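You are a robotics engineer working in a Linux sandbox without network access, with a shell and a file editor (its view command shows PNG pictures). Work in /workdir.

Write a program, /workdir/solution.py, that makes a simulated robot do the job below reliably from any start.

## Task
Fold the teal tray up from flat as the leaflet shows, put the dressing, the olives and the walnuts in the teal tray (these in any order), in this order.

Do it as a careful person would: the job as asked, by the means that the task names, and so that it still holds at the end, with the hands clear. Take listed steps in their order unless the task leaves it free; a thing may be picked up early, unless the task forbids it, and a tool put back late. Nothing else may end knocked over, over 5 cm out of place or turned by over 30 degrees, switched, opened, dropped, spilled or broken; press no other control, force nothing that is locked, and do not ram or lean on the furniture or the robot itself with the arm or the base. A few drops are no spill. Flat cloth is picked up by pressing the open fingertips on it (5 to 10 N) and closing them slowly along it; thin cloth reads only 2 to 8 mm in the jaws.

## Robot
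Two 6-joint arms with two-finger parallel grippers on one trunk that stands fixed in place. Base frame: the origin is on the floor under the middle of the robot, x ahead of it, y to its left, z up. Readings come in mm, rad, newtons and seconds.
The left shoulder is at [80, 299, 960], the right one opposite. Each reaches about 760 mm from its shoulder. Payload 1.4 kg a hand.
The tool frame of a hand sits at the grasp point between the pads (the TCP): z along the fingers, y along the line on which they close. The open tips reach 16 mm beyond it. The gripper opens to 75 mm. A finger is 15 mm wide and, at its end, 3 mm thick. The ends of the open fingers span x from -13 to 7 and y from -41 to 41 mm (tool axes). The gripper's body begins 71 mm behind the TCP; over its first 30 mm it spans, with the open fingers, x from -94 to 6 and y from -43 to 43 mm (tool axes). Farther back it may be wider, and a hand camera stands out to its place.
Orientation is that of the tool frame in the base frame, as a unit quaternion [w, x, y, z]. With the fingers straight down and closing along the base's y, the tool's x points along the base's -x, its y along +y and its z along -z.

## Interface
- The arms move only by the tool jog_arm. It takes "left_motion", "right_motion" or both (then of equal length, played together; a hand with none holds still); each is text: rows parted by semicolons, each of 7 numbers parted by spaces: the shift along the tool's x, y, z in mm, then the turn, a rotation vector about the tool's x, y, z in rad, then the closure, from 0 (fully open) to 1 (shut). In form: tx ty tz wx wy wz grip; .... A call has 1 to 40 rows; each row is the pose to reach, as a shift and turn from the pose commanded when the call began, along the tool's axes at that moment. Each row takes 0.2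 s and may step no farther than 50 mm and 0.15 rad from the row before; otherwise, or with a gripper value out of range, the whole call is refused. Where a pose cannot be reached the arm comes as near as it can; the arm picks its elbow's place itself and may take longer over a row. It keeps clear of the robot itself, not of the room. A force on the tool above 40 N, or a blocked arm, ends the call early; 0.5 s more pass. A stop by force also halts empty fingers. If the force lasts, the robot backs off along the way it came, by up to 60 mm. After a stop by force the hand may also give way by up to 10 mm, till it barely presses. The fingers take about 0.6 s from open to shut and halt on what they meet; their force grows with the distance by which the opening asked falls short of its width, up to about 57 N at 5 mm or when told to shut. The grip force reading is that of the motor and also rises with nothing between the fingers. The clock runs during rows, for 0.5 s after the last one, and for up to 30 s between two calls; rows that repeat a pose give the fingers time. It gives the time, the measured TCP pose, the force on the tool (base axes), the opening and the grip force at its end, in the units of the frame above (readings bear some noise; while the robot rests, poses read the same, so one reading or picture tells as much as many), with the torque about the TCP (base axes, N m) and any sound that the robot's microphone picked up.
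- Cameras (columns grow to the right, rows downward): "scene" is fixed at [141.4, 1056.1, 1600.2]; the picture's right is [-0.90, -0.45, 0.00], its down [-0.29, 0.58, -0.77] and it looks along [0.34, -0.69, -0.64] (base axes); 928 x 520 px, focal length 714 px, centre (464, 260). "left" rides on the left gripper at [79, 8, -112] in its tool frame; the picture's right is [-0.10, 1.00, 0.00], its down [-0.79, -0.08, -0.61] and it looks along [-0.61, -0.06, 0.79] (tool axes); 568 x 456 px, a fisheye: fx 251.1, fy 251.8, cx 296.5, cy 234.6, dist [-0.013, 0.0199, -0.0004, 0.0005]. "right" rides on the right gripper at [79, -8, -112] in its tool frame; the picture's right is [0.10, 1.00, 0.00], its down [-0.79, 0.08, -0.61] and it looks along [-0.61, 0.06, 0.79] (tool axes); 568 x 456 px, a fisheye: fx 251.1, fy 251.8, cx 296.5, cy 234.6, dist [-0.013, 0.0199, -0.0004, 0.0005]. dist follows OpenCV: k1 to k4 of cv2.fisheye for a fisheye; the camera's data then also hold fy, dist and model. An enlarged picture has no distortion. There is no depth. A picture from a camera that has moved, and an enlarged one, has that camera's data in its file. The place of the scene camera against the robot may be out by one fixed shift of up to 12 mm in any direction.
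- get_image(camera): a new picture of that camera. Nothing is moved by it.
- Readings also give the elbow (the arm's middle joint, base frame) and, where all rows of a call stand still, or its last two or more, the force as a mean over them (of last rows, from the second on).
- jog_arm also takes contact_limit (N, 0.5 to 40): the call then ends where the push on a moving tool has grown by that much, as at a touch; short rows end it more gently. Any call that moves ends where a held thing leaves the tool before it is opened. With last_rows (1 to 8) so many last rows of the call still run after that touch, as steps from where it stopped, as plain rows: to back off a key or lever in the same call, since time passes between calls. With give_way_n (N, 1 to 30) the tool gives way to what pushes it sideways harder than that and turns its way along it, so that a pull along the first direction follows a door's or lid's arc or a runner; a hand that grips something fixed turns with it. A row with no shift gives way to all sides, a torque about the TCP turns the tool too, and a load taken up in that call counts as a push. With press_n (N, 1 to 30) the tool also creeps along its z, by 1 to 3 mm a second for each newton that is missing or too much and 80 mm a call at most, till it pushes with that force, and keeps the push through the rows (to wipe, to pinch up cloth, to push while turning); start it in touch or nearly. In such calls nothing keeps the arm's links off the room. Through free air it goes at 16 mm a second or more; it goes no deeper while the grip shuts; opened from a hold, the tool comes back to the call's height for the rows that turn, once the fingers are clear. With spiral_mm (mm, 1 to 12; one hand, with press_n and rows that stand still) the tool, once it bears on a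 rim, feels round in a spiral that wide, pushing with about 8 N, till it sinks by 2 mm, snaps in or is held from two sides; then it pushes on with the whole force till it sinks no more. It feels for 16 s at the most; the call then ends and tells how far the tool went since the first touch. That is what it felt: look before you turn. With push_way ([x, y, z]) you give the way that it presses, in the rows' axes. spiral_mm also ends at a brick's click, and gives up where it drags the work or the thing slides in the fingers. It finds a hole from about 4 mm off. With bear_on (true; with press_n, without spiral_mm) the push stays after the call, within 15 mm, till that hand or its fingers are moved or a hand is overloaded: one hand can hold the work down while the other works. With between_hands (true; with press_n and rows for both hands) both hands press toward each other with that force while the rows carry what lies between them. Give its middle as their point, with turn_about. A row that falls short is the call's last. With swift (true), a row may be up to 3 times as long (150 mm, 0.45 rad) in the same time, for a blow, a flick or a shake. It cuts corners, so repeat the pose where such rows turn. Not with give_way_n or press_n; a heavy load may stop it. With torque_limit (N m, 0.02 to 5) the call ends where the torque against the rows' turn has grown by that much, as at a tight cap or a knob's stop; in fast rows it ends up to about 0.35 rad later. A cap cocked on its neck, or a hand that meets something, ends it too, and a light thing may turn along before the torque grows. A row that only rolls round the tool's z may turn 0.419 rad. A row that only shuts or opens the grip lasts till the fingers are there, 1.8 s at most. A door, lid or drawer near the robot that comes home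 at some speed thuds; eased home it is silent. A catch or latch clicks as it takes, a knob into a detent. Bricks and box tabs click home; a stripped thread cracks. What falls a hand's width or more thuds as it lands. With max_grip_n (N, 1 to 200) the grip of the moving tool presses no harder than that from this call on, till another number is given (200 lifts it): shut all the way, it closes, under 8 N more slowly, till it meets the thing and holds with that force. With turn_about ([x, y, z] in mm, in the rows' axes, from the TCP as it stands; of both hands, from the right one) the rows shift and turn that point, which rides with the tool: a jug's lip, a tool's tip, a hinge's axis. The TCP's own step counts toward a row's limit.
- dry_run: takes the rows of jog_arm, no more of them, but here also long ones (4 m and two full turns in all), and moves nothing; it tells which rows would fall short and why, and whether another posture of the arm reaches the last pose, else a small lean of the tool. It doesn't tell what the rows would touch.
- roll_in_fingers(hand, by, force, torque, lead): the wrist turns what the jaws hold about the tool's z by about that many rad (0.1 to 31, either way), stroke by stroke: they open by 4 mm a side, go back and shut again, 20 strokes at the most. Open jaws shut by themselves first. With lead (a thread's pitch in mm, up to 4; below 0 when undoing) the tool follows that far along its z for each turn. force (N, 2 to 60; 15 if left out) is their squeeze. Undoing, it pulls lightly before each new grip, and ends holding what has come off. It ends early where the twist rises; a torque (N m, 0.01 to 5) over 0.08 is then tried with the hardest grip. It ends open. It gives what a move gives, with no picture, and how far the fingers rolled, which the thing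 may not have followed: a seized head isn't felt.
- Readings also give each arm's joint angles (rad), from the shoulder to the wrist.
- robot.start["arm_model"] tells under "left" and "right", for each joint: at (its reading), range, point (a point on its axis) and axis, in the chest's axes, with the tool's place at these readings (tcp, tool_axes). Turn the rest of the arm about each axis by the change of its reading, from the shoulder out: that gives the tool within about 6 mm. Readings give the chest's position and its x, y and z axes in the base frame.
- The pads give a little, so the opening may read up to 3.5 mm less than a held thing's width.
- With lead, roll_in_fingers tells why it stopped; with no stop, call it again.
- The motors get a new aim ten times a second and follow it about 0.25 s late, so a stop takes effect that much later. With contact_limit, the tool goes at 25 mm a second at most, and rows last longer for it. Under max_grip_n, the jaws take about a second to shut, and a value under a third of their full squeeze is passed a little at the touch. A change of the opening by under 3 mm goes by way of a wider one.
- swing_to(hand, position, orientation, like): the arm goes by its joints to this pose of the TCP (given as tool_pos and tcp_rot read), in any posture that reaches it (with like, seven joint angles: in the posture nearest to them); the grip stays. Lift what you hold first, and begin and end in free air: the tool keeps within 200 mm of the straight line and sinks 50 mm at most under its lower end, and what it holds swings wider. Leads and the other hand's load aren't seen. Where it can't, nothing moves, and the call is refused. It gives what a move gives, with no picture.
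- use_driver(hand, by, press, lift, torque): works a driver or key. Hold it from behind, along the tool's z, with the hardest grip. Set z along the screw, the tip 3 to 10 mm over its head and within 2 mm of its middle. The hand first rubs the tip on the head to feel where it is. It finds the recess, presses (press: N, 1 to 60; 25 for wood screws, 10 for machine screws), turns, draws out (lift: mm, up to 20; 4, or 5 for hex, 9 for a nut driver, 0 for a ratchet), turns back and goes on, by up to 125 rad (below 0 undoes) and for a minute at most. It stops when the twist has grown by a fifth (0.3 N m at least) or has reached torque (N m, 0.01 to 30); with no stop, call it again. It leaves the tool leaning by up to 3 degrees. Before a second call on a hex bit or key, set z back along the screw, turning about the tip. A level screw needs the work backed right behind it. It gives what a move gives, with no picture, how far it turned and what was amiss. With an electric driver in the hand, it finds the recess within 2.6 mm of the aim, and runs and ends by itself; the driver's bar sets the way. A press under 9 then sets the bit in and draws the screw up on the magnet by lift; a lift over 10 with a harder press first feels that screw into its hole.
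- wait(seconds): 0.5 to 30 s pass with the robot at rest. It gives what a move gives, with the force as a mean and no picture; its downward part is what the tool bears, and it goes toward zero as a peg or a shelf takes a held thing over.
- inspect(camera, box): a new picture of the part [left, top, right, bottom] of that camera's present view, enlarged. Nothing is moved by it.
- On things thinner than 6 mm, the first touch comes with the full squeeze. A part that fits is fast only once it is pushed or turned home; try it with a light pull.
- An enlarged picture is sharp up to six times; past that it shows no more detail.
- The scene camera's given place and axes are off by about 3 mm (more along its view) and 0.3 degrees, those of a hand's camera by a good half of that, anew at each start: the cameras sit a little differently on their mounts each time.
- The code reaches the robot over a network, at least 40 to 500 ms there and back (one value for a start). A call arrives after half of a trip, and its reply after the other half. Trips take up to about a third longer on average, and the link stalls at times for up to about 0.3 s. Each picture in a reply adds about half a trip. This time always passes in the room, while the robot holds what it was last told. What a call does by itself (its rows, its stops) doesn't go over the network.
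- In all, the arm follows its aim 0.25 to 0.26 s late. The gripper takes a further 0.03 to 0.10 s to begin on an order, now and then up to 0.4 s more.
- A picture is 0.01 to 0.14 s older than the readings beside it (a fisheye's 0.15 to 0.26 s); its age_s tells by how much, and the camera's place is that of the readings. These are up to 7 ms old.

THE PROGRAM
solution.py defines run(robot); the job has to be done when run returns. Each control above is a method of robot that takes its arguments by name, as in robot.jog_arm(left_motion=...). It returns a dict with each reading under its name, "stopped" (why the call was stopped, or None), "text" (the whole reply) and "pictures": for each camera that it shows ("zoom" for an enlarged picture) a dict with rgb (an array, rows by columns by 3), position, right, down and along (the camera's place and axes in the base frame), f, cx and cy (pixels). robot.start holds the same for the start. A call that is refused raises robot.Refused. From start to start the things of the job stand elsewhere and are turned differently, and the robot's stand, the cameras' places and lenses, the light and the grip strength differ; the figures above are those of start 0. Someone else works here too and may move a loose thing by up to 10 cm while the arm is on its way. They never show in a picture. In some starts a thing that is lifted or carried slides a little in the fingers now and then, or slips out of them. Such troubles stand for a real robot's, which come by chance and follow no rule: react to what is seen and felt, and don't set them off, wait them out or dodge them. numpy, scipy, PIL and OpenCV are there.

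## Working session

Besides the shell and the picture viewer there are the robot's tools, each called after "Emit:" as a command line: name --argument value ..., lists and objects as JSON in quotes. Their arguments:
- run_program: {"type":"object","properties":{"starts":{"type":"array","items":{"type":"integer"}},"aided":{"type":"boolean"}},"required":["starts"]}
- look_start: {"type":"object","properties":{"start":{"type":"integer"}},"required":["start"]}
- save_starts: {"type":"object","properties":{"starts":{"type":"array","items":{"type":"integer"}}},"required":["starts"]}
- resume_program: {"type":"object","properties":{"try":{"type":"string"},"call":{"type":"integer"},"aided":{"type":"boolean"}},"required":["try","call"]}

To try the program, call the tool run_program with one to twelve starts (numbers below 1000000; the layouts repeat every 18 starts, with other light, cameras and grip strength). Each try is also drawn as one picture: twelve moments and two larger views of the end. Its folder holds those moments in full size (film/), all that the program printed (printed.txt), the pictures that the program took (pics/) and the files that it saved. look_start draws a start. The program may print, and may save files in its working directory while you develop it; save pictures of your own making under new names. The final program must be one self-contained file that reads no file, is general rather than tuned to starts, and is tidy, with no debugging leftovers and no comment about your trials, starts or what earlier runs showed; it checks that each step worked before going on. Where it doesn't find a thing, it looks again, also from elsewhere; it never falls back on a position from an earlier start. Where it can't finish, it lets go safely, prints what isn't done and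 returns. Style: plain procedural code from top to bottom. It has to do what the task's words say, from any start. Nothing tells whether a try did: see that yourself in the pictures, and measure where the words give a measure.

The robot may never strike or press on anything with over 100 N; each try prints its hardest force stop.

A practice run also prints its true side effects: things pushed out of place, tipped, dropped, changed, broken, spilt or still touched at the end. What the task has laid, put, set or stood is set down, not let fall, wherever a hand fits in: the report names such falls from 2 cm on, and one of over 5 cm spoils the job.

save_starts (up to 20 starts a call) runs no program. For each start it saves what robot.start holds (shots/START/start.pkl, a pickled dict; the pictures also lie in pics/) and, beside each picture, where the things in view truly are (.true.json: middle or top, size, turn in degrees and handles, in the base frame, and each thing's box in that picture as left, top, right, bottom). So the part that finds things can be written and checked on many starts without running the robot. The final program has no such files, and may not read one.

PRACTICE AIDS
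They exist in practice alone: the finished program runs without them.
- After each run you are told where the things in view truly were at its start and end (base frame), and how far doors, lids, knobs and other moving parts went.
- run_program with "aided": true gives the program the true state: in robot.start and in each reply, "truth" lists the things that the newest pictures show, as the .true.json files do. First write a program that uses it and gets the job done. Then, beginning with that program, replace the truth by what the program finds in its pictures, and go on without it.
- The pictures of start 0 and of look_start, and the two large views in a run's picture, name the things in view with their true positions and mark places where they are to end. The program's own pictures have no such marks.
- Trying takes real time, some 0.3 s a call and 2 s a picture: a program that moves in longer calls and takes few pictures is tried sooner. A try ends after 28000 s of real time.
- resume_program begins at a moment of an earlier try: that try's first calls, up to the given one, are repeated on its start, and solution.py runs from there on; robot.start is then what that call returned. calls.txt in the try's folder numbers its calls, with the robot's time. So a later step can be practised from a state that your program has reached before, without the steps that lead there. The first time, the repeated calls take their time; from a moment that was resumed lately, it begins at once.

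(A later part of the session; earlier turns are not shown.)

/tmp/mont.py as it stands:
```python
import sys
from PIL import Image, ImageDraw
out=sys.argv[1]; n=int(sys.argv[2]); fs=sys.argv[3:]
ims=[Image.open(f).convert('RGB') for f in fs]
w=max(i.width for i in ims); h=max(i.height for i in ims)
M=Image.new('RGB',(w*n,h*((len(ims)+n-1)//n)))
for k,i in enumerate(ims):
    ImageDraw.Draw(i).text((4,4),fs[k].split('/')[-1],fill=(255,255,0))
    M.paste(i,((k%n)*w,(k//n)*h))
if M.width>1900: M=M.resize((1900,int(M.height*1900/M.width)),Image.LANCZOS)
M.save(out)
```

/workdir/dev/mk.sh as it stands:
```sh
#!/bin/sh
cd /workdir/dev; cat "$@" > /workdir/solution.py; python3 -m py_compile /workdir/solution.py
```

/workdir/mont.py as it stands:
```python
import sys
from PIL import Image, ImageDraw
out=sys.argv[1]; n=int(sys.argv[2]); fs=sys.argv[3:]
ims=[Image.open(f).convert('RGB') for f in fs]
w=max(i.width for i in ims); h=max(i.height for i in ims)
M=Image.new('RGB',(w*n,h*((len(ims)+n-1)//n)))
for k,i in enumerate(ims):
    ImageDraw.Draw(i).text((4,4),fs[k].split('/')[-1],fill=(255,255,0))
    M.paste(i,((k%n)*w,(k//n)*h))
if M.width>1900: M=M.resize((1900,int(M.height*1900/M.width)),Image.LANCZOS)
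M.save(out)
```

```bash
cd /workdir; cat runs/099_start323/log.txt | cut -c1-200 | head -70; python3 mont.py /tmp/m.png 3 runs/099_start323/pics/*.png
```

```text
368 786s    now l [90.  1. 34.] c [90.  0. 31.] F [-0.  0.  2.] g 42.4 (371 142 y77 t0) W 91 90 |92 96 o91 t34 i60 |? ? o89 t89 i90
370 788s    roll l [91.  0. 30.] c [90.  0. 28.] F [1. 1. 0.] g 36.4 (371 142 y77 t0) W 91 90 |92 96 o91 t38 i71 |? ? o89 t89 i90
372 790s    roll l [93.  0. 24.] c [92.  0. 23.] F [ 1. -2.  0.] g 31.5 (371 142 y77 t0) W 91 90 |93 96 o90 t37 i87 |? ? o89 t89 i90
374 792s    roll l [95.  0. 20.] c [93.  0. 18.] F [-0.  2. -0.] g 25.7 (371 142 y77 t0) W 91 90 |93 96 o90 t35 i103 |? ? o89 t89 i90
376 795s    roll l [96.  0. 16.] c [93.  0. 13.] F [1. 0. 1.] g 25.2 (371 142 y77 t0) W 91 90 |93 94 o88 t33 i112 |? ? o89 t89 i90
```

View /tmp/m.png

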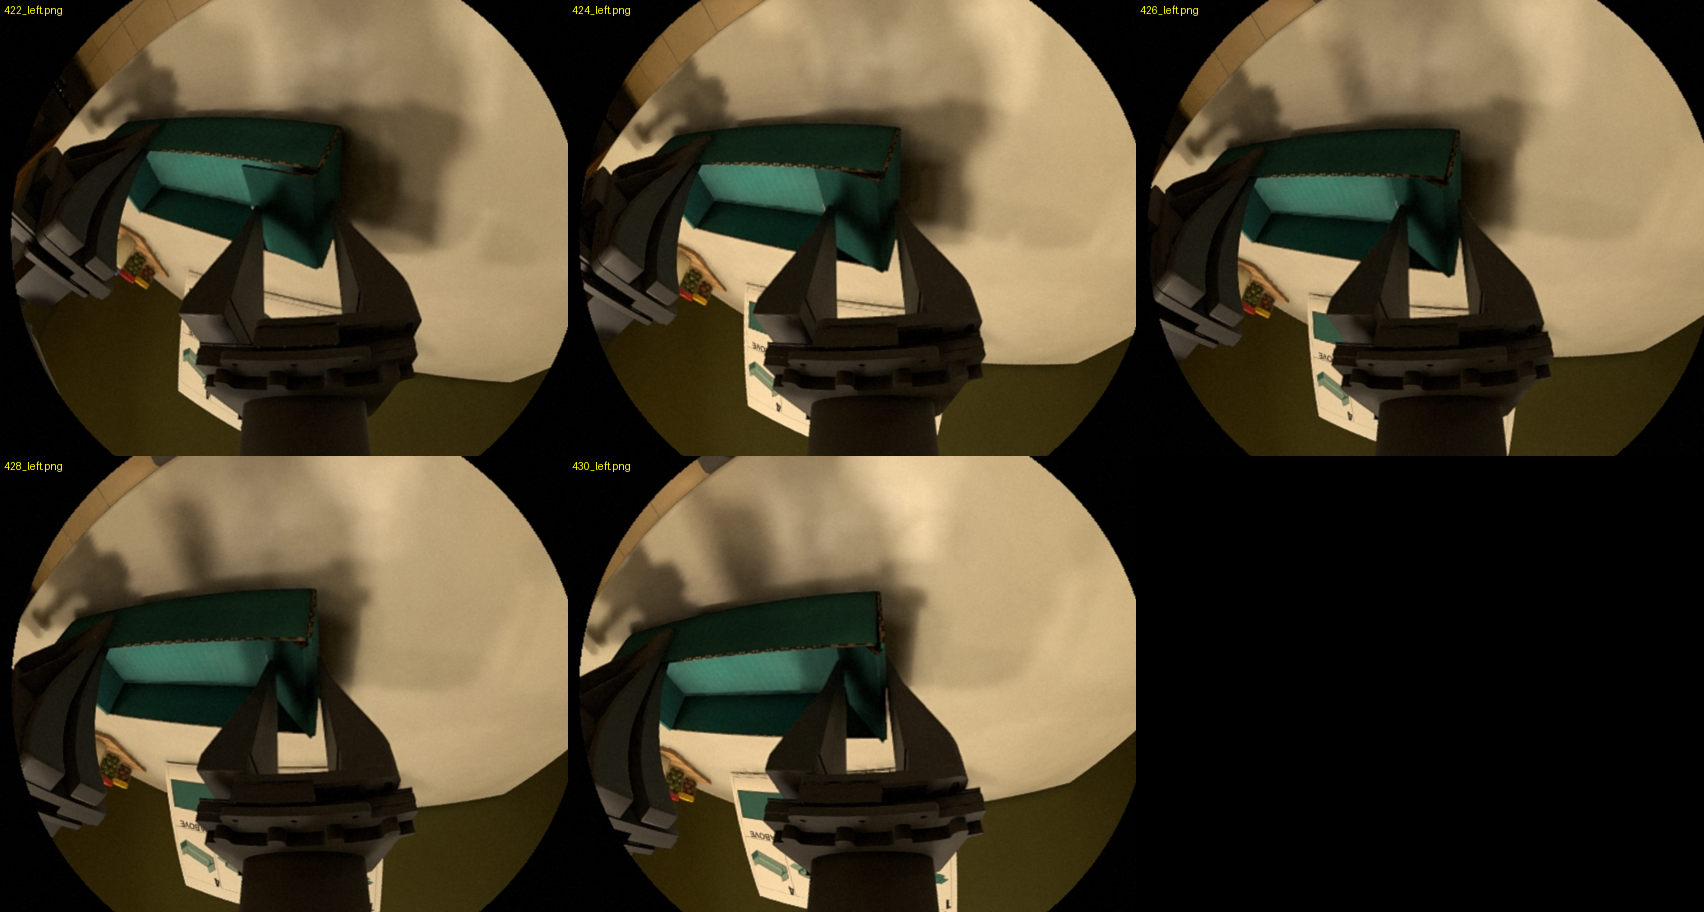

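```bash
cd /workdir/src; wc -l *.py; cat b.sh mk.sh; cat p3.py
```

```text
   64 dbg.py
   18 mkl.py
   17 mkr.py
    8 off.py
  303 p0.py
  384 p1.py
  313 p2.py
  202 p3.py
  104 p4.py
   37 p9.py
   29 t_ear.py
   11 t_edge.py
   15 t_held.py
   16 t_jar.py
   13 t_jar2.py
   14 t_jar3.py
   21 t_level.py
   23 t_lid.py
    9 t_look.py
   13 t_start.py
   11 t_tip.py
   24 vl.py
   28 x1.py
 1677 total
#!/bin/sh
cd /workdir/src; ./mk.sh $(ls p0.py p1.py p2.py p3.py p4.py p9.py dbg.py -U 2>/dev/null)
#!/bin/sh
cd /workdir/src; cat "$@" > /workdir/solution.py; python3 -m py_compile /workdir/solution.py; python3 -m pyflakes /workdir/solution.py 2>/dev/null
# ------------------------------------------------- holding the tray by a wall

def pinch(hand, wall, u, tilt):
    """Take a long wall between the fingers; it then stands upright."""
    axes = from_end(hand, tilt)
    for _ in range(3):
        v = wall[1] * (46 + 20 * cos_sin(S.angles[wall])[0])
        if arrive(hand, [u, v, 65], axes, TIP, closure=0.55, span=150):
            glide(hand, at(hand, [u, v, 13], axes, TIP), speed=25)
            set_fingers(hand, 1)
            note('tip', 'pinch', hand, TIP)
            if 0.4 < finger_gap(hand) < 4:
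                return
            let_go(hand)
    raise RuntimeError('a wall of the tray could not be taken hold of')


def let_go(hand):
    set_fingers(hand, min(0.6, S.closure[hand]))
    glide(hand, lifted(hand, 65))
    S.command[hand] = measured(hand)


def carry(shift, turn):
    """Lift the tray a little by its near wall, shift and turn it, and set it down."""
    pinch('left', NEAR, -30 if turn > 45 else 0, 0)
    tray, held = S.tray['left'], inv(S.tray['left']) @ S.command['left']
    inward = min(0, S.edge + 115 - tray[0, 3] - shift[0] / 2) * (turn > 45)
    frames = [pose(shift * part + [inward * np.sin(np.pi * part) ** 2, 0, 0]) @ tray @ pose(axes=rot_z(turn * part))
              for part in np.linspace(0, 1, 13)]
    if glide('left', *[raised(frame @ held, 16) for frame in frames], speed=35):
        glide('left', frames[-1] @ held, speed=15)
    note('tip', 'carried', 'left', TIP)
    now = measured('left') @ inv(held)
    S.tray['left'] = pose([*now[:2, 3], tray[2, 3]], tray[:3, :3] @ rot_z(yaw_of(now) - yaw_of(tray)))
    let_go('left')


def bring(goal, reverse=False):
    """Set the tray down at a goal, its other end toward the left hand if reversed."""
    park_right()
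    for _ in range(5):
        tray = S.tray['left']
        shift = (goal - tray)[:3, 3] * [1, 1, 0]
        turn = (yaw_of(goal) + 180 * reverse - yaw_of(tray) + 90) % 360 - 90
        note('mark', 'bring', shift, turn)
        if np.linalg.norm(shift) < 20 and abs(turn) < 9:
            break
        carry(shift, turn)
        require(any(arrive('left', [0, 0, height], from_end('left', 0), within=30, span=150)
                    for height in (100, 180)), 'the tray was lost from sight')
    else:
        raise RuntimeError('the tray could not be moved')
    if reverse:
        S.tray['left'] = S.tray['left'] @ pose(axes=rot_z(180))
        S.angles = {(name[0], *(-sign for sign in name[1:])): angle for name, angle in S.angles.items()}
        glide('left', *[at('left', [0, 0, 110], lean(azimuth, 0)) for azimuth in (0, -60, -120)])
    S.tray['right'] = S.tray['left']
    watch('left', WALLS + [name for name in EARS if S.angles[name] < 45])


# ------------------------------------------------------------------ the ends

def tuck_ear(ear):
    """The right hand holds a wall just short of upright, so that its ear clears the floor;
    the left sweeps the ear round into the tray."""
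    side = ear[2]
    wall, axes = ('wall', side), lean(-90, 15 - 5 * side)
    glide('left', at('left', [133, 0, 80], axes, TIP), closure=1)
    pinch('right', wall, -30, 32)
    upright, back = S.command['right'], hinge((0, 46 * side), (side, 0, 0), -4 - min(S.attempt, 3))
    glide('right', raised(S.tray['right'] @ back @ inv(S.tray['right']) @ upright, 4), speed=10)
    resting, S.angles[wall] = S.angles[wall], 87
    c, s = cos_sin(min(0, S.angles[ear]))
    start = 103 + 30 * c, 72 - 32 * s
    arrive('left', [start[0], side * start[1], 55], axes, TIP, span=45)
    way = start, (133, 62), (131, 50), (126, 37), (119, 24), (110, 14), (85, 11), (72, 14), (72, 28)
    move({'left': [at('left', [u, side * v, 10], axes, TIP) for u, v in way]}, step=5)
    dwell(2)
    note('tip', 'ear', 'left', TIP)
    move({'left': [at('left', [74, side * 10, z], axes, TIP) for z in (10, 65)]}, step=15)
    glide('right', upright, speed=10)
    let_go('right')
    glide('right', raised(rest_pose('right'), 10))
    S.angles[wall], S.angles[ear] = resting, 90
    watch('left', WALLS + [ear])
    S.angles[ear] = ear_angle(take_picture('left'), S.tray['left'], ear)


def flap_creases():
    """The creases of the left flap to measure: a failed attempt may have bent the last one too."""
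    return [OUTER, INNER] if S.attempt else [OUTER]


def crease_flap():
    """Tip the tray up on its left end, so that the table bends the flap there."""
    park_right()
    pinch('left', NEAR, 15, -12)
    tray, held = S.tray['left'], inv(S.tray['left']) @ S.command['left']
    path = [tray @ pose([0, 0, 3]) @ turned_about([105, 0, 0], rot_y(angle)) @ held
            for angle in range(0, 66, 5)]
    path = [target for target in path if in_reach('left', target, 0.4)]
    glide('left', *path, speed=25)
    dwell(5)
    note('tip', 'tipped', 'left', TIP)
    glide('left', *path[-2::-1], tray @ held, speed=25)
    let_go('left')
    S.angles[OUTER] = 30
    watch('left', WALLS + flap_creases())


def fork(u, z, tilt, gap):
    """The left hand astride the flap, the tip of its inner finger at (u, z)."""
    axes = rot_y(tilt) @ lean(-90, 15)
    inner = TIP + [0, -np.sign(axes[0, 1]) * gap / 2, 0]
    return at('left', [u, 0, z], axes, inner), 1 - gap / 75


def curl_flap():
    """Push the flap upright, over the ears and down inside, till it lies between the fingers."""
    bend = S.angles['top', 1] + S.angles[INNER]
    knee = vec(105, 0) + 44 * vec(*cos_sin(S.angles[OUTER]))
    if bend > 60:
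        tilt, (u, z), way = 35, knee + (-18, 12), [(80, 46)]
    else:
        tilt, (u, z) = 22, knee + 44 * vec(*cos_sin(S.angles[OUTER] + bend)) + (16, -22)
        way = (150, max(z + 14, 22)), (125, 70), (104, 75), (90, 73), (78, 65), (71, 54), (69, 43)
    z = max(z, 5)
    gap = min(42, (z - 2) / cos_sin(tilt)[1])           # keeps the outer finger off the table
    above, closure = fork(u, z + 58, tilt, gap)
    glide('left', above, closure=closure)
    look('left', flap_creases())
    glide('left', fork(u, z, tilt, gap)[0])
    move({'left': [fork(*spot, tilt, 42) for spot in way] + [fork(71, 39, 22, 42)]}, step=4, hold=1)
    for spot in (73, 33, 16, 36), (77, 26, 12, 31.5), (79, 20, 8, 28), (81, 14, 4, 25):
        move({'left': [fork(*spot)]}, step=4, hold=1)
    note('tip', 'roll', 'left', TIP)


def latch_flap():
    """Squeeze the curled flap low down, then stroke its tab into the slot; True once it clicks."""
    clicks = S.clicks
    for z in (0, -4, -8):
        move({'left': [fork(82, z, 0, 25)]}, step=5, hold=2)
        floor = tip_in_tray('left', TIP)[2]
        move({'left': [(fork(101, floor, 0, 6)[0], 1)]}, hold=3, max_grip_n=35)
        note('tip', 'shut', 'left', TIP)
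        if finger_gap('left') < 8:
            break
    doubled = finger_gap('left') > 3.5
    for attempt, grip in enumerate((6, 6, 10, 13, 6)):
        if S.clicks > clicks or not doubled:
            break
        if attempt:
            for z in (floor, floor + 18):
                move({'left': [fork(96, z, 0, 11)]}, step=3, hold=2, max_grip_n=200)
            move({'left': [(fork(100, floor + 18, 0, 6)[0], 1)]}, hold=3, max_grip_n=25)
            note('tip', 'again', 'left', TIP)
        set_fingers('left', 1, hold=5, max_grip_n=grip)
        move({'left': [fork(100, floor - 8, 0, 6)[0]]}, step=2, hold=3, max_grip_n=grip)
        note('tip', 'seat', 'left', TIP)
    move({'left': [(fork(100, floor + 2, 0, 6)[0], 0.7)]}, hold=4, max_grip_n=200)
    if doubled:
        S.angles[OUTER], S.angles['top', 1], S.angles[INNER] = (90, 90, 90) if S.clicks > clicks else (52, 56, 50)
    return S.clicks > clicks


def roll_flap():
    """The right hand holds the tray while the left makes the flap into a double end wall."""
    start, closure = fork(130, 110, 0, 42)
    glide('left', lifted('left', 30), start, closure=closure)
    watch('right')
    pinch('right', NEAR, -30, 32)
    resting, S.angles[NEAR] = S.angles[NEAR], 90
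    look('left', flap_creases(), span=45)
    curl_flap()
    latched = latch_flap()
    glide('left', lifted('left', 90))
    let_go('right')
    glide('right', raised(rest_pose('right'), 10))
    S.angles[NEAR] = resting
    watch('left', WALLS + [OUTER] + [INNER] * (not latched))


def close_end():
    for _ in range(2):
        if S.angles[OUTER] < 18:
            crease_flap()
    roll_flap()


def fold_ends(station):
    for reverse in (False, True):
        bring(station, reverse)
        watch('right')
        for side in (1, -1):
            repeat_until(('ear', 1, side), 83, tuck_ear, ('ear', 1, side))
    for reverse in (False, True):
        bring(station, reverse)
        repeat_until(OUTER, 78, close_end)
```

```bash
cd /workdir/src; cat p0.py; cat p9.py; cat dbg.py; cat mkr.py mkl.py
```

```text
"""Fold the teal tray up from its flat blank, then stand the three jars in it.

Lengths are in mm, angles in degrees, forces in N; a pose is a 4 x 4 matrix.
The tray's frame lies on the table under the middle of its floor: u runs along
the tray to the robot's left, v across it toward the robot, z up.  The hands are
soft and not quite where they read, so each keeps its own estimate of that
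frame, renewed through its own camera just before it touches anything.
"""
import re
from types import SimpleNamespace

import cv2
import numpy as np
from scipy.ndimage import median_filter
from scipy.optimize import least_squares
from scipy.spatial.transform import Rotation

TABLE = 740.0                       # height of the table top
CARD = 1.5                          # thickness of the card
JARS = {'dressing': 88, 'olives': 76, 'walnuts': 62}        # their heights
JAR_RADIUS, LID, BOARD = 23.3, 14, 12                       # a lid's depth, the board's thickness
HANDS = ('left', 'right')
OTHER = {'left': 'right', 'right': 'left'}
END = {'left': 1, 'right': -1}      # the sign of u on each hand's side
FAR, NEAR = ('wall', -1), ('wall', 1)
WALLS = [FAR, NEAR]                 # a crease is named by its kind and the signs of its u and v
EARS = [('ear', end, side) for end in (1, -1) for side in (1, -1)]
FLAPS = [(kind, end) for end in (1, -1) for kind in ('outer', 'top', 'inner')]
OUTER, INNER = ('outer', 1), ('inner', 1)                   # the first and last crease of the left flap
GRASP = 20                          # how far under its top a jar is held
JOINTS = [0, 1, 3, 4, 5, 6]         # those of the seven readings that move
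STIFFNESS = np.array([400, 400, 400, 17, 15, 11]) * 1000.0     # N mm per rad
HEEL = np.array([4, 0, 16.5])       # lowest corner of a leaning fingertip
TIP = np.array([-2.5, 0, 16.5])     # middle of the fingertip's end
HOLD = np.array([0, 0, -3.0])       # where a held jar's axis passes between the pads

S = SimpleNamespace()               # the robot and what is known of the room


# ---------------------------------------------------------------- geometry

def vec(*values):
    return np.array(values, float)


def cos_sin(degrees):
    return np.cos(np.radians(degrees)), np.sin(np.radians(degrees))


def circle(radius):
    return np.c_[radius * np.stack(cos_sin(np.arange(0, 360, 6)), 1), np.zeros(60)]


def rotation(vector):
    return cv2.Rodrigues(np.array(vector, float))[0]


def rotation_vector(matrix):
    return Rotation.from_matrix(matrix).as_rotvec()


def rot_x(degrees):
    return rotation([np.radians(degrees), 0, 0])


def rot_y(degrees):
    return rotation([0, np.radians(degrees), 0])


def rot_z(degrees):
    return rotation([0, 0, np.radians(degrees)])


def pose(position=(0, 0, 0), axes=np.eye(3)):
    result = np.eye(4)
    result[:3, :3], result[:3, 3] = axes, position
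    return result


def inv(matrix):
    return np.linalg.inv(matrix)


def apply(frame, points):
    return np.asarray(points, float) @ frame[:3, :3].T + frame[:3, 3]


def turned_about(point, axes):
    point = np.asarray(point, float)
    return pose(point - axes @ point, axes)


def raised(frame, height):
    return pose([0, 0, height]) @ frame


def on_table(x, y, yaw):
    return pose([x, y, TABLE], rot_z(yaw))


def yaw_of(frame):
    return np.degrees(np.arctan2(frame[1, 0], frame[0, 0]))


def gap_between(a, b):
    """Distance (mm) and angle (rad) from one pose to another."""
    return (np.linalg.norm(b[:3, 3] - a[:3, 3]),
            np.linalg.norm(rotation_vector(a[:3, :3].T @ b[:3, :3])))


def blend(a, b, part):
    turn = rotation_vector(a[:3, :3].T @ b[:3, :3])
    return pose(a[:3, 3] + (b[:3, 3] - a[:3, 3]) * part, a[:3, :3] @ rotation(turn * part))


def lean(azimuth, tilt):
    """Tool axes with the fingers tilted from straight down toward an azimuth, camera beneath."""
    return rot_z(azimuth) @ rot_y(-tilt) @ np.diag([-1.0, 1.0, -1.0])


def from_end(hand, tilt):
    """Tool axes, in the tray's frame, of a hand that leans in from its own end."""
    return lean(90 + 90 * END[hand], tilt)


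def placed(position, axes, point):
    """The tool pose that puts a point of the tool at a position."""
    return pose(np.asarray(position, float) - axes @ point, axes)


# -------------------------------------------------------------------- arms

def read_arm(model, chest):
    axes = np.array(model['axis'])[JOINTS]
    tool_axes = Rotation.from_matrix(np.array(model['tool_axes']).T).as_matrix()
    return SimpleNamespace(
        at=np.array(model['at'])[JOINTS], limits=np.array(model['range'])[JOINTS],
        points=np.array(model['point'])[JOINTS] + chest,
        axes=axes / np.linalg.norm(axes, axis=1, keepdims=True),
        tool=pose(np.array(model['tcp']) + chest, tool_axes))


def forward(hand, joints):
    """The tool pose at these joint angles, with a point on each joint's axis and its direction."""
    arm, moved, points, axes = S.arm[hand], np.eye(4), [], []
    for point, axis, change in zip(arm.points, arm.axes, joints - arm.at):
        points.append(apply(moved, point))
        axes.append(moved[:3, :3] @ axis)
        moved = turned_about(points[-1], rotation(axes[-1] * change)) @ moved
    return moved @ arm.tool, np.array(points), np.array(axes)


def trued(hand, tool, sign=1):
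    """A tool pose as read, turned about its tip by what the hand was seen to be askew; or back."""
    tip = apply(tool, TIP)
    return turned_about(tip, rotation(sign * rot_z(azimuth_to(hand, tip)) @ S.skew[hand])) @ tool


def solve_joints(hand, target):
    """Joint angles for a tool pose, and by how much they miss it."""
    target = trued(hand, target, -1)
    joints = np.array(S.reading[hand + '_joint angles'])[JOINTS]
    for _ in range(60):
        tool, points, axes = forward(hand, joints)
        error = np.r_[target[:3, 3] - tool[:3, 3],
                      200 * rotation_vector(target[:3, :3] @ tool[:3, :3].T)]
        if np.linalg.norm(error) < 0.05:
            break
        slope = np.r_[np.cross(axes, tool[:3, 3] - points).T, 200 * axes.T]
        change = np.linalg.solve(slope.T @ slope + 25 * np.eye(6), slope.T @ error)
        change *= min(1, 0.4 / np.abs(change).max())
        joints = np.clip(joints + change, *S.arm[hand].limits.T)
    return joints, np.linalg.norm(error)


def in_reach(hand, target, elbow=0.6):
    """Whether the arm gets there with its elbow still bent by so many rad."""
    joints, miss = solve_joints(hand, target)
    return miss < 1 and joints[2] > elbow


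def loaded(hand, target, force, point):
    """The command that leaves the soft arm at a pose while a tool point pushes with a force."""
    joints, _ = solve_joints(hand, target)
    tool, points, axes = forward(hand, joints)
    torque = np.cross(axes, apply(tool, point) - points) @ force
    return forward(hand, joints + torque / STIFFNESS)[0] @ inv(tool) @ target


def azimuth_to(hand, position):
    way = np.asarray(position)[:2] - S.arm[hand].points[0, :2]
    return np.degrees(np.arctan2(way[1], way[0]))


def distance_to(hand, position):
    return np.linalg.norm(np.asarray(position)[:2] - S.arm[hand].points[0, :2])


def lifted(hand, height):
    """The hand's pose raised by a height, and drawn toward the shoulder as far as reach demands."""
    target = raised(S.command[hand], height)
    back = pose([*-10 * vec(*cos_sin(azimuth_to(hand, target[:3, 3]))), 0])
    for _ in range(12):
        if in_reach(hand, target, 0.5):
            break
        target = back @ target
    return target


def took(reply):
    if 'left_tool_pos' in reply:
        S.reading = reply
    S.clicks += 'click' in reply['text']
    note('reply', reply)
    return reply


def as_read(hand):
    w, x, y, z = S.reading[hand + '_tcp_rot']
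    return pose(S.reading[hand + '_tool_pos'], Rotation.from_quat([x, y, z, w]).as_matrix())


def measured(hand):
    return trued(hand, as_read(hand))


def finger_gap(hand):
    return S.reading[hand + '_finger_gap']


def dwell(seconds):
    took(S.robot.wait(seconds=seconds))


def play(rows, **options):
    """Send rows of (pose, closure) for one or both hands; False if they were cut short."""
    count, first = len(next(iter(rows.values()))), 0
    while first < count:
        last = first + 1
        while last < min(count, first + 40) and all(
                gap_between(S.command[hand], rows[hand][last][0])[1] < 1.2 for hand in rows):
            last += 1
        motions = {}
        for hand in rows:
            lines = []
            for target, closure in rows[hand][first:last]:
                change = inv(trued(hand, S.command[hand], -1)) @ trued(hand, target, -1)
                lines.append('%.2f %.2f %.2f %.5f %.5f %.5f %.3f' % (
                    *change[:3, 3], *rotation_vector(change[:3, :3]), closure))
            motions[hand + '_motion'] = '; '.join(lines)
        reply = took(S.robot.jog_arm(**motions, **options))
        short = re.search(r'out of reach.*?row (\d+)', reply['text'])
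        for hand in rows:
            row = min(last, first + int(short.group(1))) if short else last
            S.command[hand], S.closure[hand] = rows[hand][row - 1]
        if reply['stopped']:
            S.command = {hand: measured(hand) for hand in HANDS}
            S.stops += 1
        if short or reply['stopped']:
            return False
        first = last
    return True


def move(paths, step=49, hold=0, **options):
    """Take hands through poses, or (pose, closure) pairs, in rows of at most step mm."""
    rows = {hand: [(S.command[hand], S.closure[hand])] for hand in paths}
    for index in range(max(map(len, paths.values()))):
        legs, count = {}, 1
        for hand, path in paths.items():
            start, goal = rows[hand][-1], path[min(index, len(path) - 1)]
            legs[hand] = start, goal if isinstance(goal, tuple) else (goal, start[1])
            distance, angle = gap_between(start[0], legs[hand][1][0])
            count = max(count, int(np.ceil(max(distance / step, angle / 0.14))))
        for part in np.arange(1, count + 1) / count:
            for hand, (start, goal) in legs.items():
                rows[hand].append((blend(start[0], goal[0], part),
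                                   start[1] + (goal[1] - start[1]) * part))
    return play({hand: r[1:] + r[-1:] * hold for hand, r in rows.items()}, **options)


def glide(hand, *path, closure=None, speed=45):
    """A free move through poses that starts softly and ends at rest; speed is in mm a row."""
    path = [S.command[hand], *path]
    gaps = [gap_between(a, b) for a, b in zip(path, path[1:])]
    along = np.cumsum([0] + [max(distance, 330 * angle, 1e-3) for distance, angle in gaps])
    count, rows = int(np.ceil(along[-1] * 1.5 / speed)) + 1, []
    for part in np.arange(1, count + 1) / count:
        done = along[-1] * part * part * (3 - 2 * part)
        i = min(np.searchsorted(along, done, 'right') - 1, len(gaps) - 1)
        rows.append((blend(path[i], path[i + 1], (done - along[i]) / (along[i + 1] - along[i])),
                     S.closure[hand] if closure is None else closure))
    done = move({hand: rows}, hold=2)
    if gap_between(S.command[hand], measured(hand))[0] > 12:
        note('tip', 'unsettled', hand, TIP)
        dwell(1)
    return done


def set_fingers(hand, closure, hold=2, **options):
    return move({hand: [(S.command[hand], closure)]}, hold=hold, **options)


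# ------------------------------------------------------------------- the job

def begin(robot):
    S.robot, S.reading, S.clicks, S.stops = robot, robot.start, 0, 0
    chest = np.array(robot.start['chest position'])
    S.arm = {hand: read_arm(robot.start['arm_model'][hand], chest) for hand in HANDS}
    S.skew = {hand: np.zeros(3) for hand in HANDS}
    S.command = {hand: measured(hand) for hand in HANDS}
    S.closure = dict.fromkeys(HANDS, 0.0)
    S.angles = dict.fromkeys(WALLS + EARS + FLAPS, 0.0)
    S.folded, S.waiting = False, list(JARS)


def give_up(failure):
    """Say what is left undone, put a held jar back and take both hands away."""
    left = ['folding the tray'] * (not S.folded) + ['putting in the ' + name for name in S.waiting]
    print('Not done: %s (%s)' % (', '.join(left), failure))
    if holding_jar():
        lower_jar(S.grasp)
        release_jar()
    for hand in HANDS:
        let_go(hand)


def run(robot):
    begin(robot)
    try:
        find_blank()
        x = max(S.edge + 107, 345)
        y = clear_of_jars(x, survey_jars())
        note('goal', S.edge, x, y)
        fold_long_walls(on_table(x, y, 93))
        fold_ends(on_table(max(S.edge + 70, 360), y, 78))
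        S.folded = True
        fill_tray()
    except (RuntimeError, robot.Refused) as failure:
        give_up(failure)
import pickle
np.set_printoptions(precision=0,suppress=True,linewidth=200)
D=SimpleNamespace(truth=None,known={},looks=[],calls=0,last=None,flip=1,raw={})
def thing(n):
    for t in D.truth or ():
        if t['name']==n: return t
def tang():
    t=thing('teal tray')
    if not t or not hasattr(S,'tray'): return D.known
    B=S.tray['left']; y=min((t['yaw'],t['yaw']+180),key=lambda y:-np.cos(np.radians(y))*B[0,0]-np.sin(np.radians(y))*B[1,0])
    B=on_table(*t['centre'][:2],y); D.B=B
    for x in D.truth:
        if 'now' in x:
            p=apply(inv(B),x['pivot']); n=x['name']; u,v=int(np.sign(p[0])),int(np.sign(p[1]))
            D.raw[n]=x['now']
            D.known[('ear',u,v) if 'ear' in n else ('outer',u) if 'outer' in n else ('top',u) if 'top' in n else ('inner',u) if 'inner' in n else ('wall',v)]=x['now']
    return D.known
def astr(a,short=False):
    g=lambda *k:'%.0f'%a[k] if k in a else '?'
    s='W %s %s'%(g('wall',-1),g('wall',1))
    return s if short else s+''.join(' |%s %s o%s t%s i%s'%(g('ear',e,-1),g('ear',e,1),g('outer',e),g('top',e),g('inner',e)) for e in(1,-1))
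def tstr():
    a=tang(); t=thing('teal tray')
    return ('(%d %d y%d t%d) '%(*t['centre'][:2],t['yaw']%180,t['tilt']) if t else '')+astr(a,all(abs(v)<8 for k,v in a.items() if k[0]!='wall'))
def log(*a):
    with open('log.txt','a') as f: print('%d %.0fs'%(D.calls,S.reading['time_s']),*a,file=f)
def save():
    pickle.dump(D.looks,open('looks.pkl','wb'))
def note(kind,*a):
    if kind=='reply':
        r=a[0]; D.calls+=1
        if r.get('truth'): D.truth=r['truth']
        extra=[l for l in r['text'].split('\n') if not l.startswith(('left_','right_','left joints','right joints','chest','time_s','stops so far','scene','picture'))]
        for h in HANDS:
            if h+'_joint angles' in r and r[h+'_joint angles'][3]<0.5: log('   elbow',h[0],'%.2f'%r[h+'_joint angles'][3])
        if extra and 'left_tool_pos' in r and not r.get('pictures'): log('  !',[l[:150] for l in extra])
    elif kind=='look':
        h,view,free,fit=a; tr=dict(tang())
        D.looks.append(dict(call=D.calls,hand=h,lens={k:v for k,v in view.lens.items() if k!='rgb'},png=cv2.imencode('.png',view.lens['rgb'])[1],prior=S.tray[h],pose=view.pose,angles=dict(S.angles),free=list(free),true=tr,tool=measured(h),fit=vars(fit),B=getattr(D,'B',None)))
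        log('   look',h[0],fit.edges,'%.2f'%fit.overlap,'' if well_seen(fit,0.3 if S.folded else 0.9) else 'BAD','d%.0f'%gap_between(S.tray[h],fit.tray)[0],apply(inv(fit.tray)@measured(h),HEEL),np.degrees(S.skew[h][:2]),' '.join('%s%s=%.0f/%.0f'%(k[0][0],''.join('+-'[x<0] for x in k[1:]),fit.angles.get(k,0),tr.get(k,-99)) for k in free))
    elif kind=='tip':
        tag,h,p=a; I=inv(S.tray[h])
        if VERBOSE: took(S.robot.get_image(camera=h))
        log('  ',tag,h[0],tip_in_tray(h,p),'c',apply(I@S.command[h],p),'F',I[:3,:3]@S.reading[h+'_wrist_force'],'g',finger_gap(h),tstr() if VERBOSE else '')
    elif kind=='lid': pass
    elif kind=='jar':
        n,view,lid,seen=a; t=thing(n); tp=np.r_[t['centre'][:2],t['foot_top_z'][1]] if t else None
        D.looks.append(dict(call=D.calls,hand='jar',name=n,lens={k:v for k,v in view.lens.items() if k!='rgb'},png=cv2.imencode('.png',view.lens['rgb'])[1],pose=view.pose,lid=lid,seen=seen,true=tp,thing=t))
        log('   jar',n,'true',tp,'seen-prior',None if seen is None else seen-lid,'seen-true',None if seen is None or tp is None else seen-tp)
    elif kind=='grip':
        t=thing(a[0]); tang()
        log('  grip',a[0],'tcp',measured('right')[:3,3],'c',S.command['right'][:3,3],'F',np.array(S.reading['right_wrist_force']),'g',finger_gap('right'),t and (t['centre'],t.get('tilt'),apply(inv(D.B),t['centre'])))
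    elif kind=='survey':
        log('survey',{n:(p-[*thing(n)['centre'][:2],thing(n)['foot_top_z'][1]] if thing(n) else p) for n,p in a[1].items()})
    elif kind=='step': log('STEP',a[1],'est',astr(S.angles),'TRUE',tstr())
    else: log(kind,*a,tstr())
    if kind in('step','slide','mark'):
        with open('state_%d.pkl'%D.calls,'wb') as f: pickle.dump({k:v for k,v in vars(S).items() if k not in('robot','reading')},f)
VERBOSE=False
_run=run
def run(robot):
    D.truth=robot.start.get('truth')
    try: _run(robot)
    finally: save()
#!/usr/bin/env python3
# mkr.py rundir call "code"  -> solution.py that resumes from that state
import sys,base64,subprocess,os
d,call,code=sys.argv[1:4]
parts=[f for f in('p0.py','p1.py','p2.py','p3.py','p4.py','p9.py','dbg.py') if os.path.exists('/workdir/src/'+f)]
subprocess.run(['/workdir/src/mk.sh',*parts])
b=base64.b64encode(open('/workdir/runs/%s/state_%s.pkl'%(d,call),'rb').read()).decode()
open('/workdir/solution.py','a').write('''
def run(robot):
    import base64
    S.stops=S.attempt=0; S.least_overlap=0.9; S.folded=False; S.waiting=list(JARS); S.skew={h:np.zeros(3) for h in HANDS}; vars(S).update(pickle.loads(base64.b64decode(%r)))
    S.robot,S.reading=robot,robot.start; D.truth=robot.start.get('truth'); D.calls=%s
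    if 'left_tool_pos' not in S.reading: dwell(0.5)
    try: exec(%r,globals())
    except RuntimeError as e: log('FAILED',e); print('Not done:',e)
    finally: save()
'''%(b,call,code))
#!/usr/bin/env python3
# mkl.py rundir statecall call code : resume with the estimates of the last left look before the call
import sys,pickle,subprocess,numpy as np
d,sc,lc,code=sys.argv[1:5]
L=[l for l in pickle.load(open('/workdir/runs/%s/looks.pkl'%d,'rb')) if l['call']<=int(lc)]
l=[x for x in L if x['hand']=='left'][-1]; r=[x for x in L if x['hand']=='right'][-1]
R=l['pose'][:3,:3]@np.array([l['lens'][k] for k in('right','down','along')])
pre='''
D.calls=%s
tool=np.array(%r); ft=np.array(%r); S.angles=%r
S.tray['right']=np.array(%r)
tip,tilt=apply(tool,TIP),np.cross(ft[:3,2],[0,0,1])
S.skew['left']=rot_z(-azimuth_to('left',tip))@(rotation_vector(np.array(%r))+tilt)
S.tray['left']=turned_about(tip,rotation(tilt))@ft
S.command={h:measured(h) for h in HANDS}
S.closure={h:(1 if finger_gap(h)<8 else 1-finger_gap(h)/75) for h in HANDS}
'''%(lc,l['tool'].tolist(),l['fit']['tray'].tolist(),{k:float(v) for k,v in l['fit']['angles'].items()},r['fit']['tray'].tolist(),R.tolist())
subprocess.run(['python3','mkr.py',d,sc,pre+code])
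```

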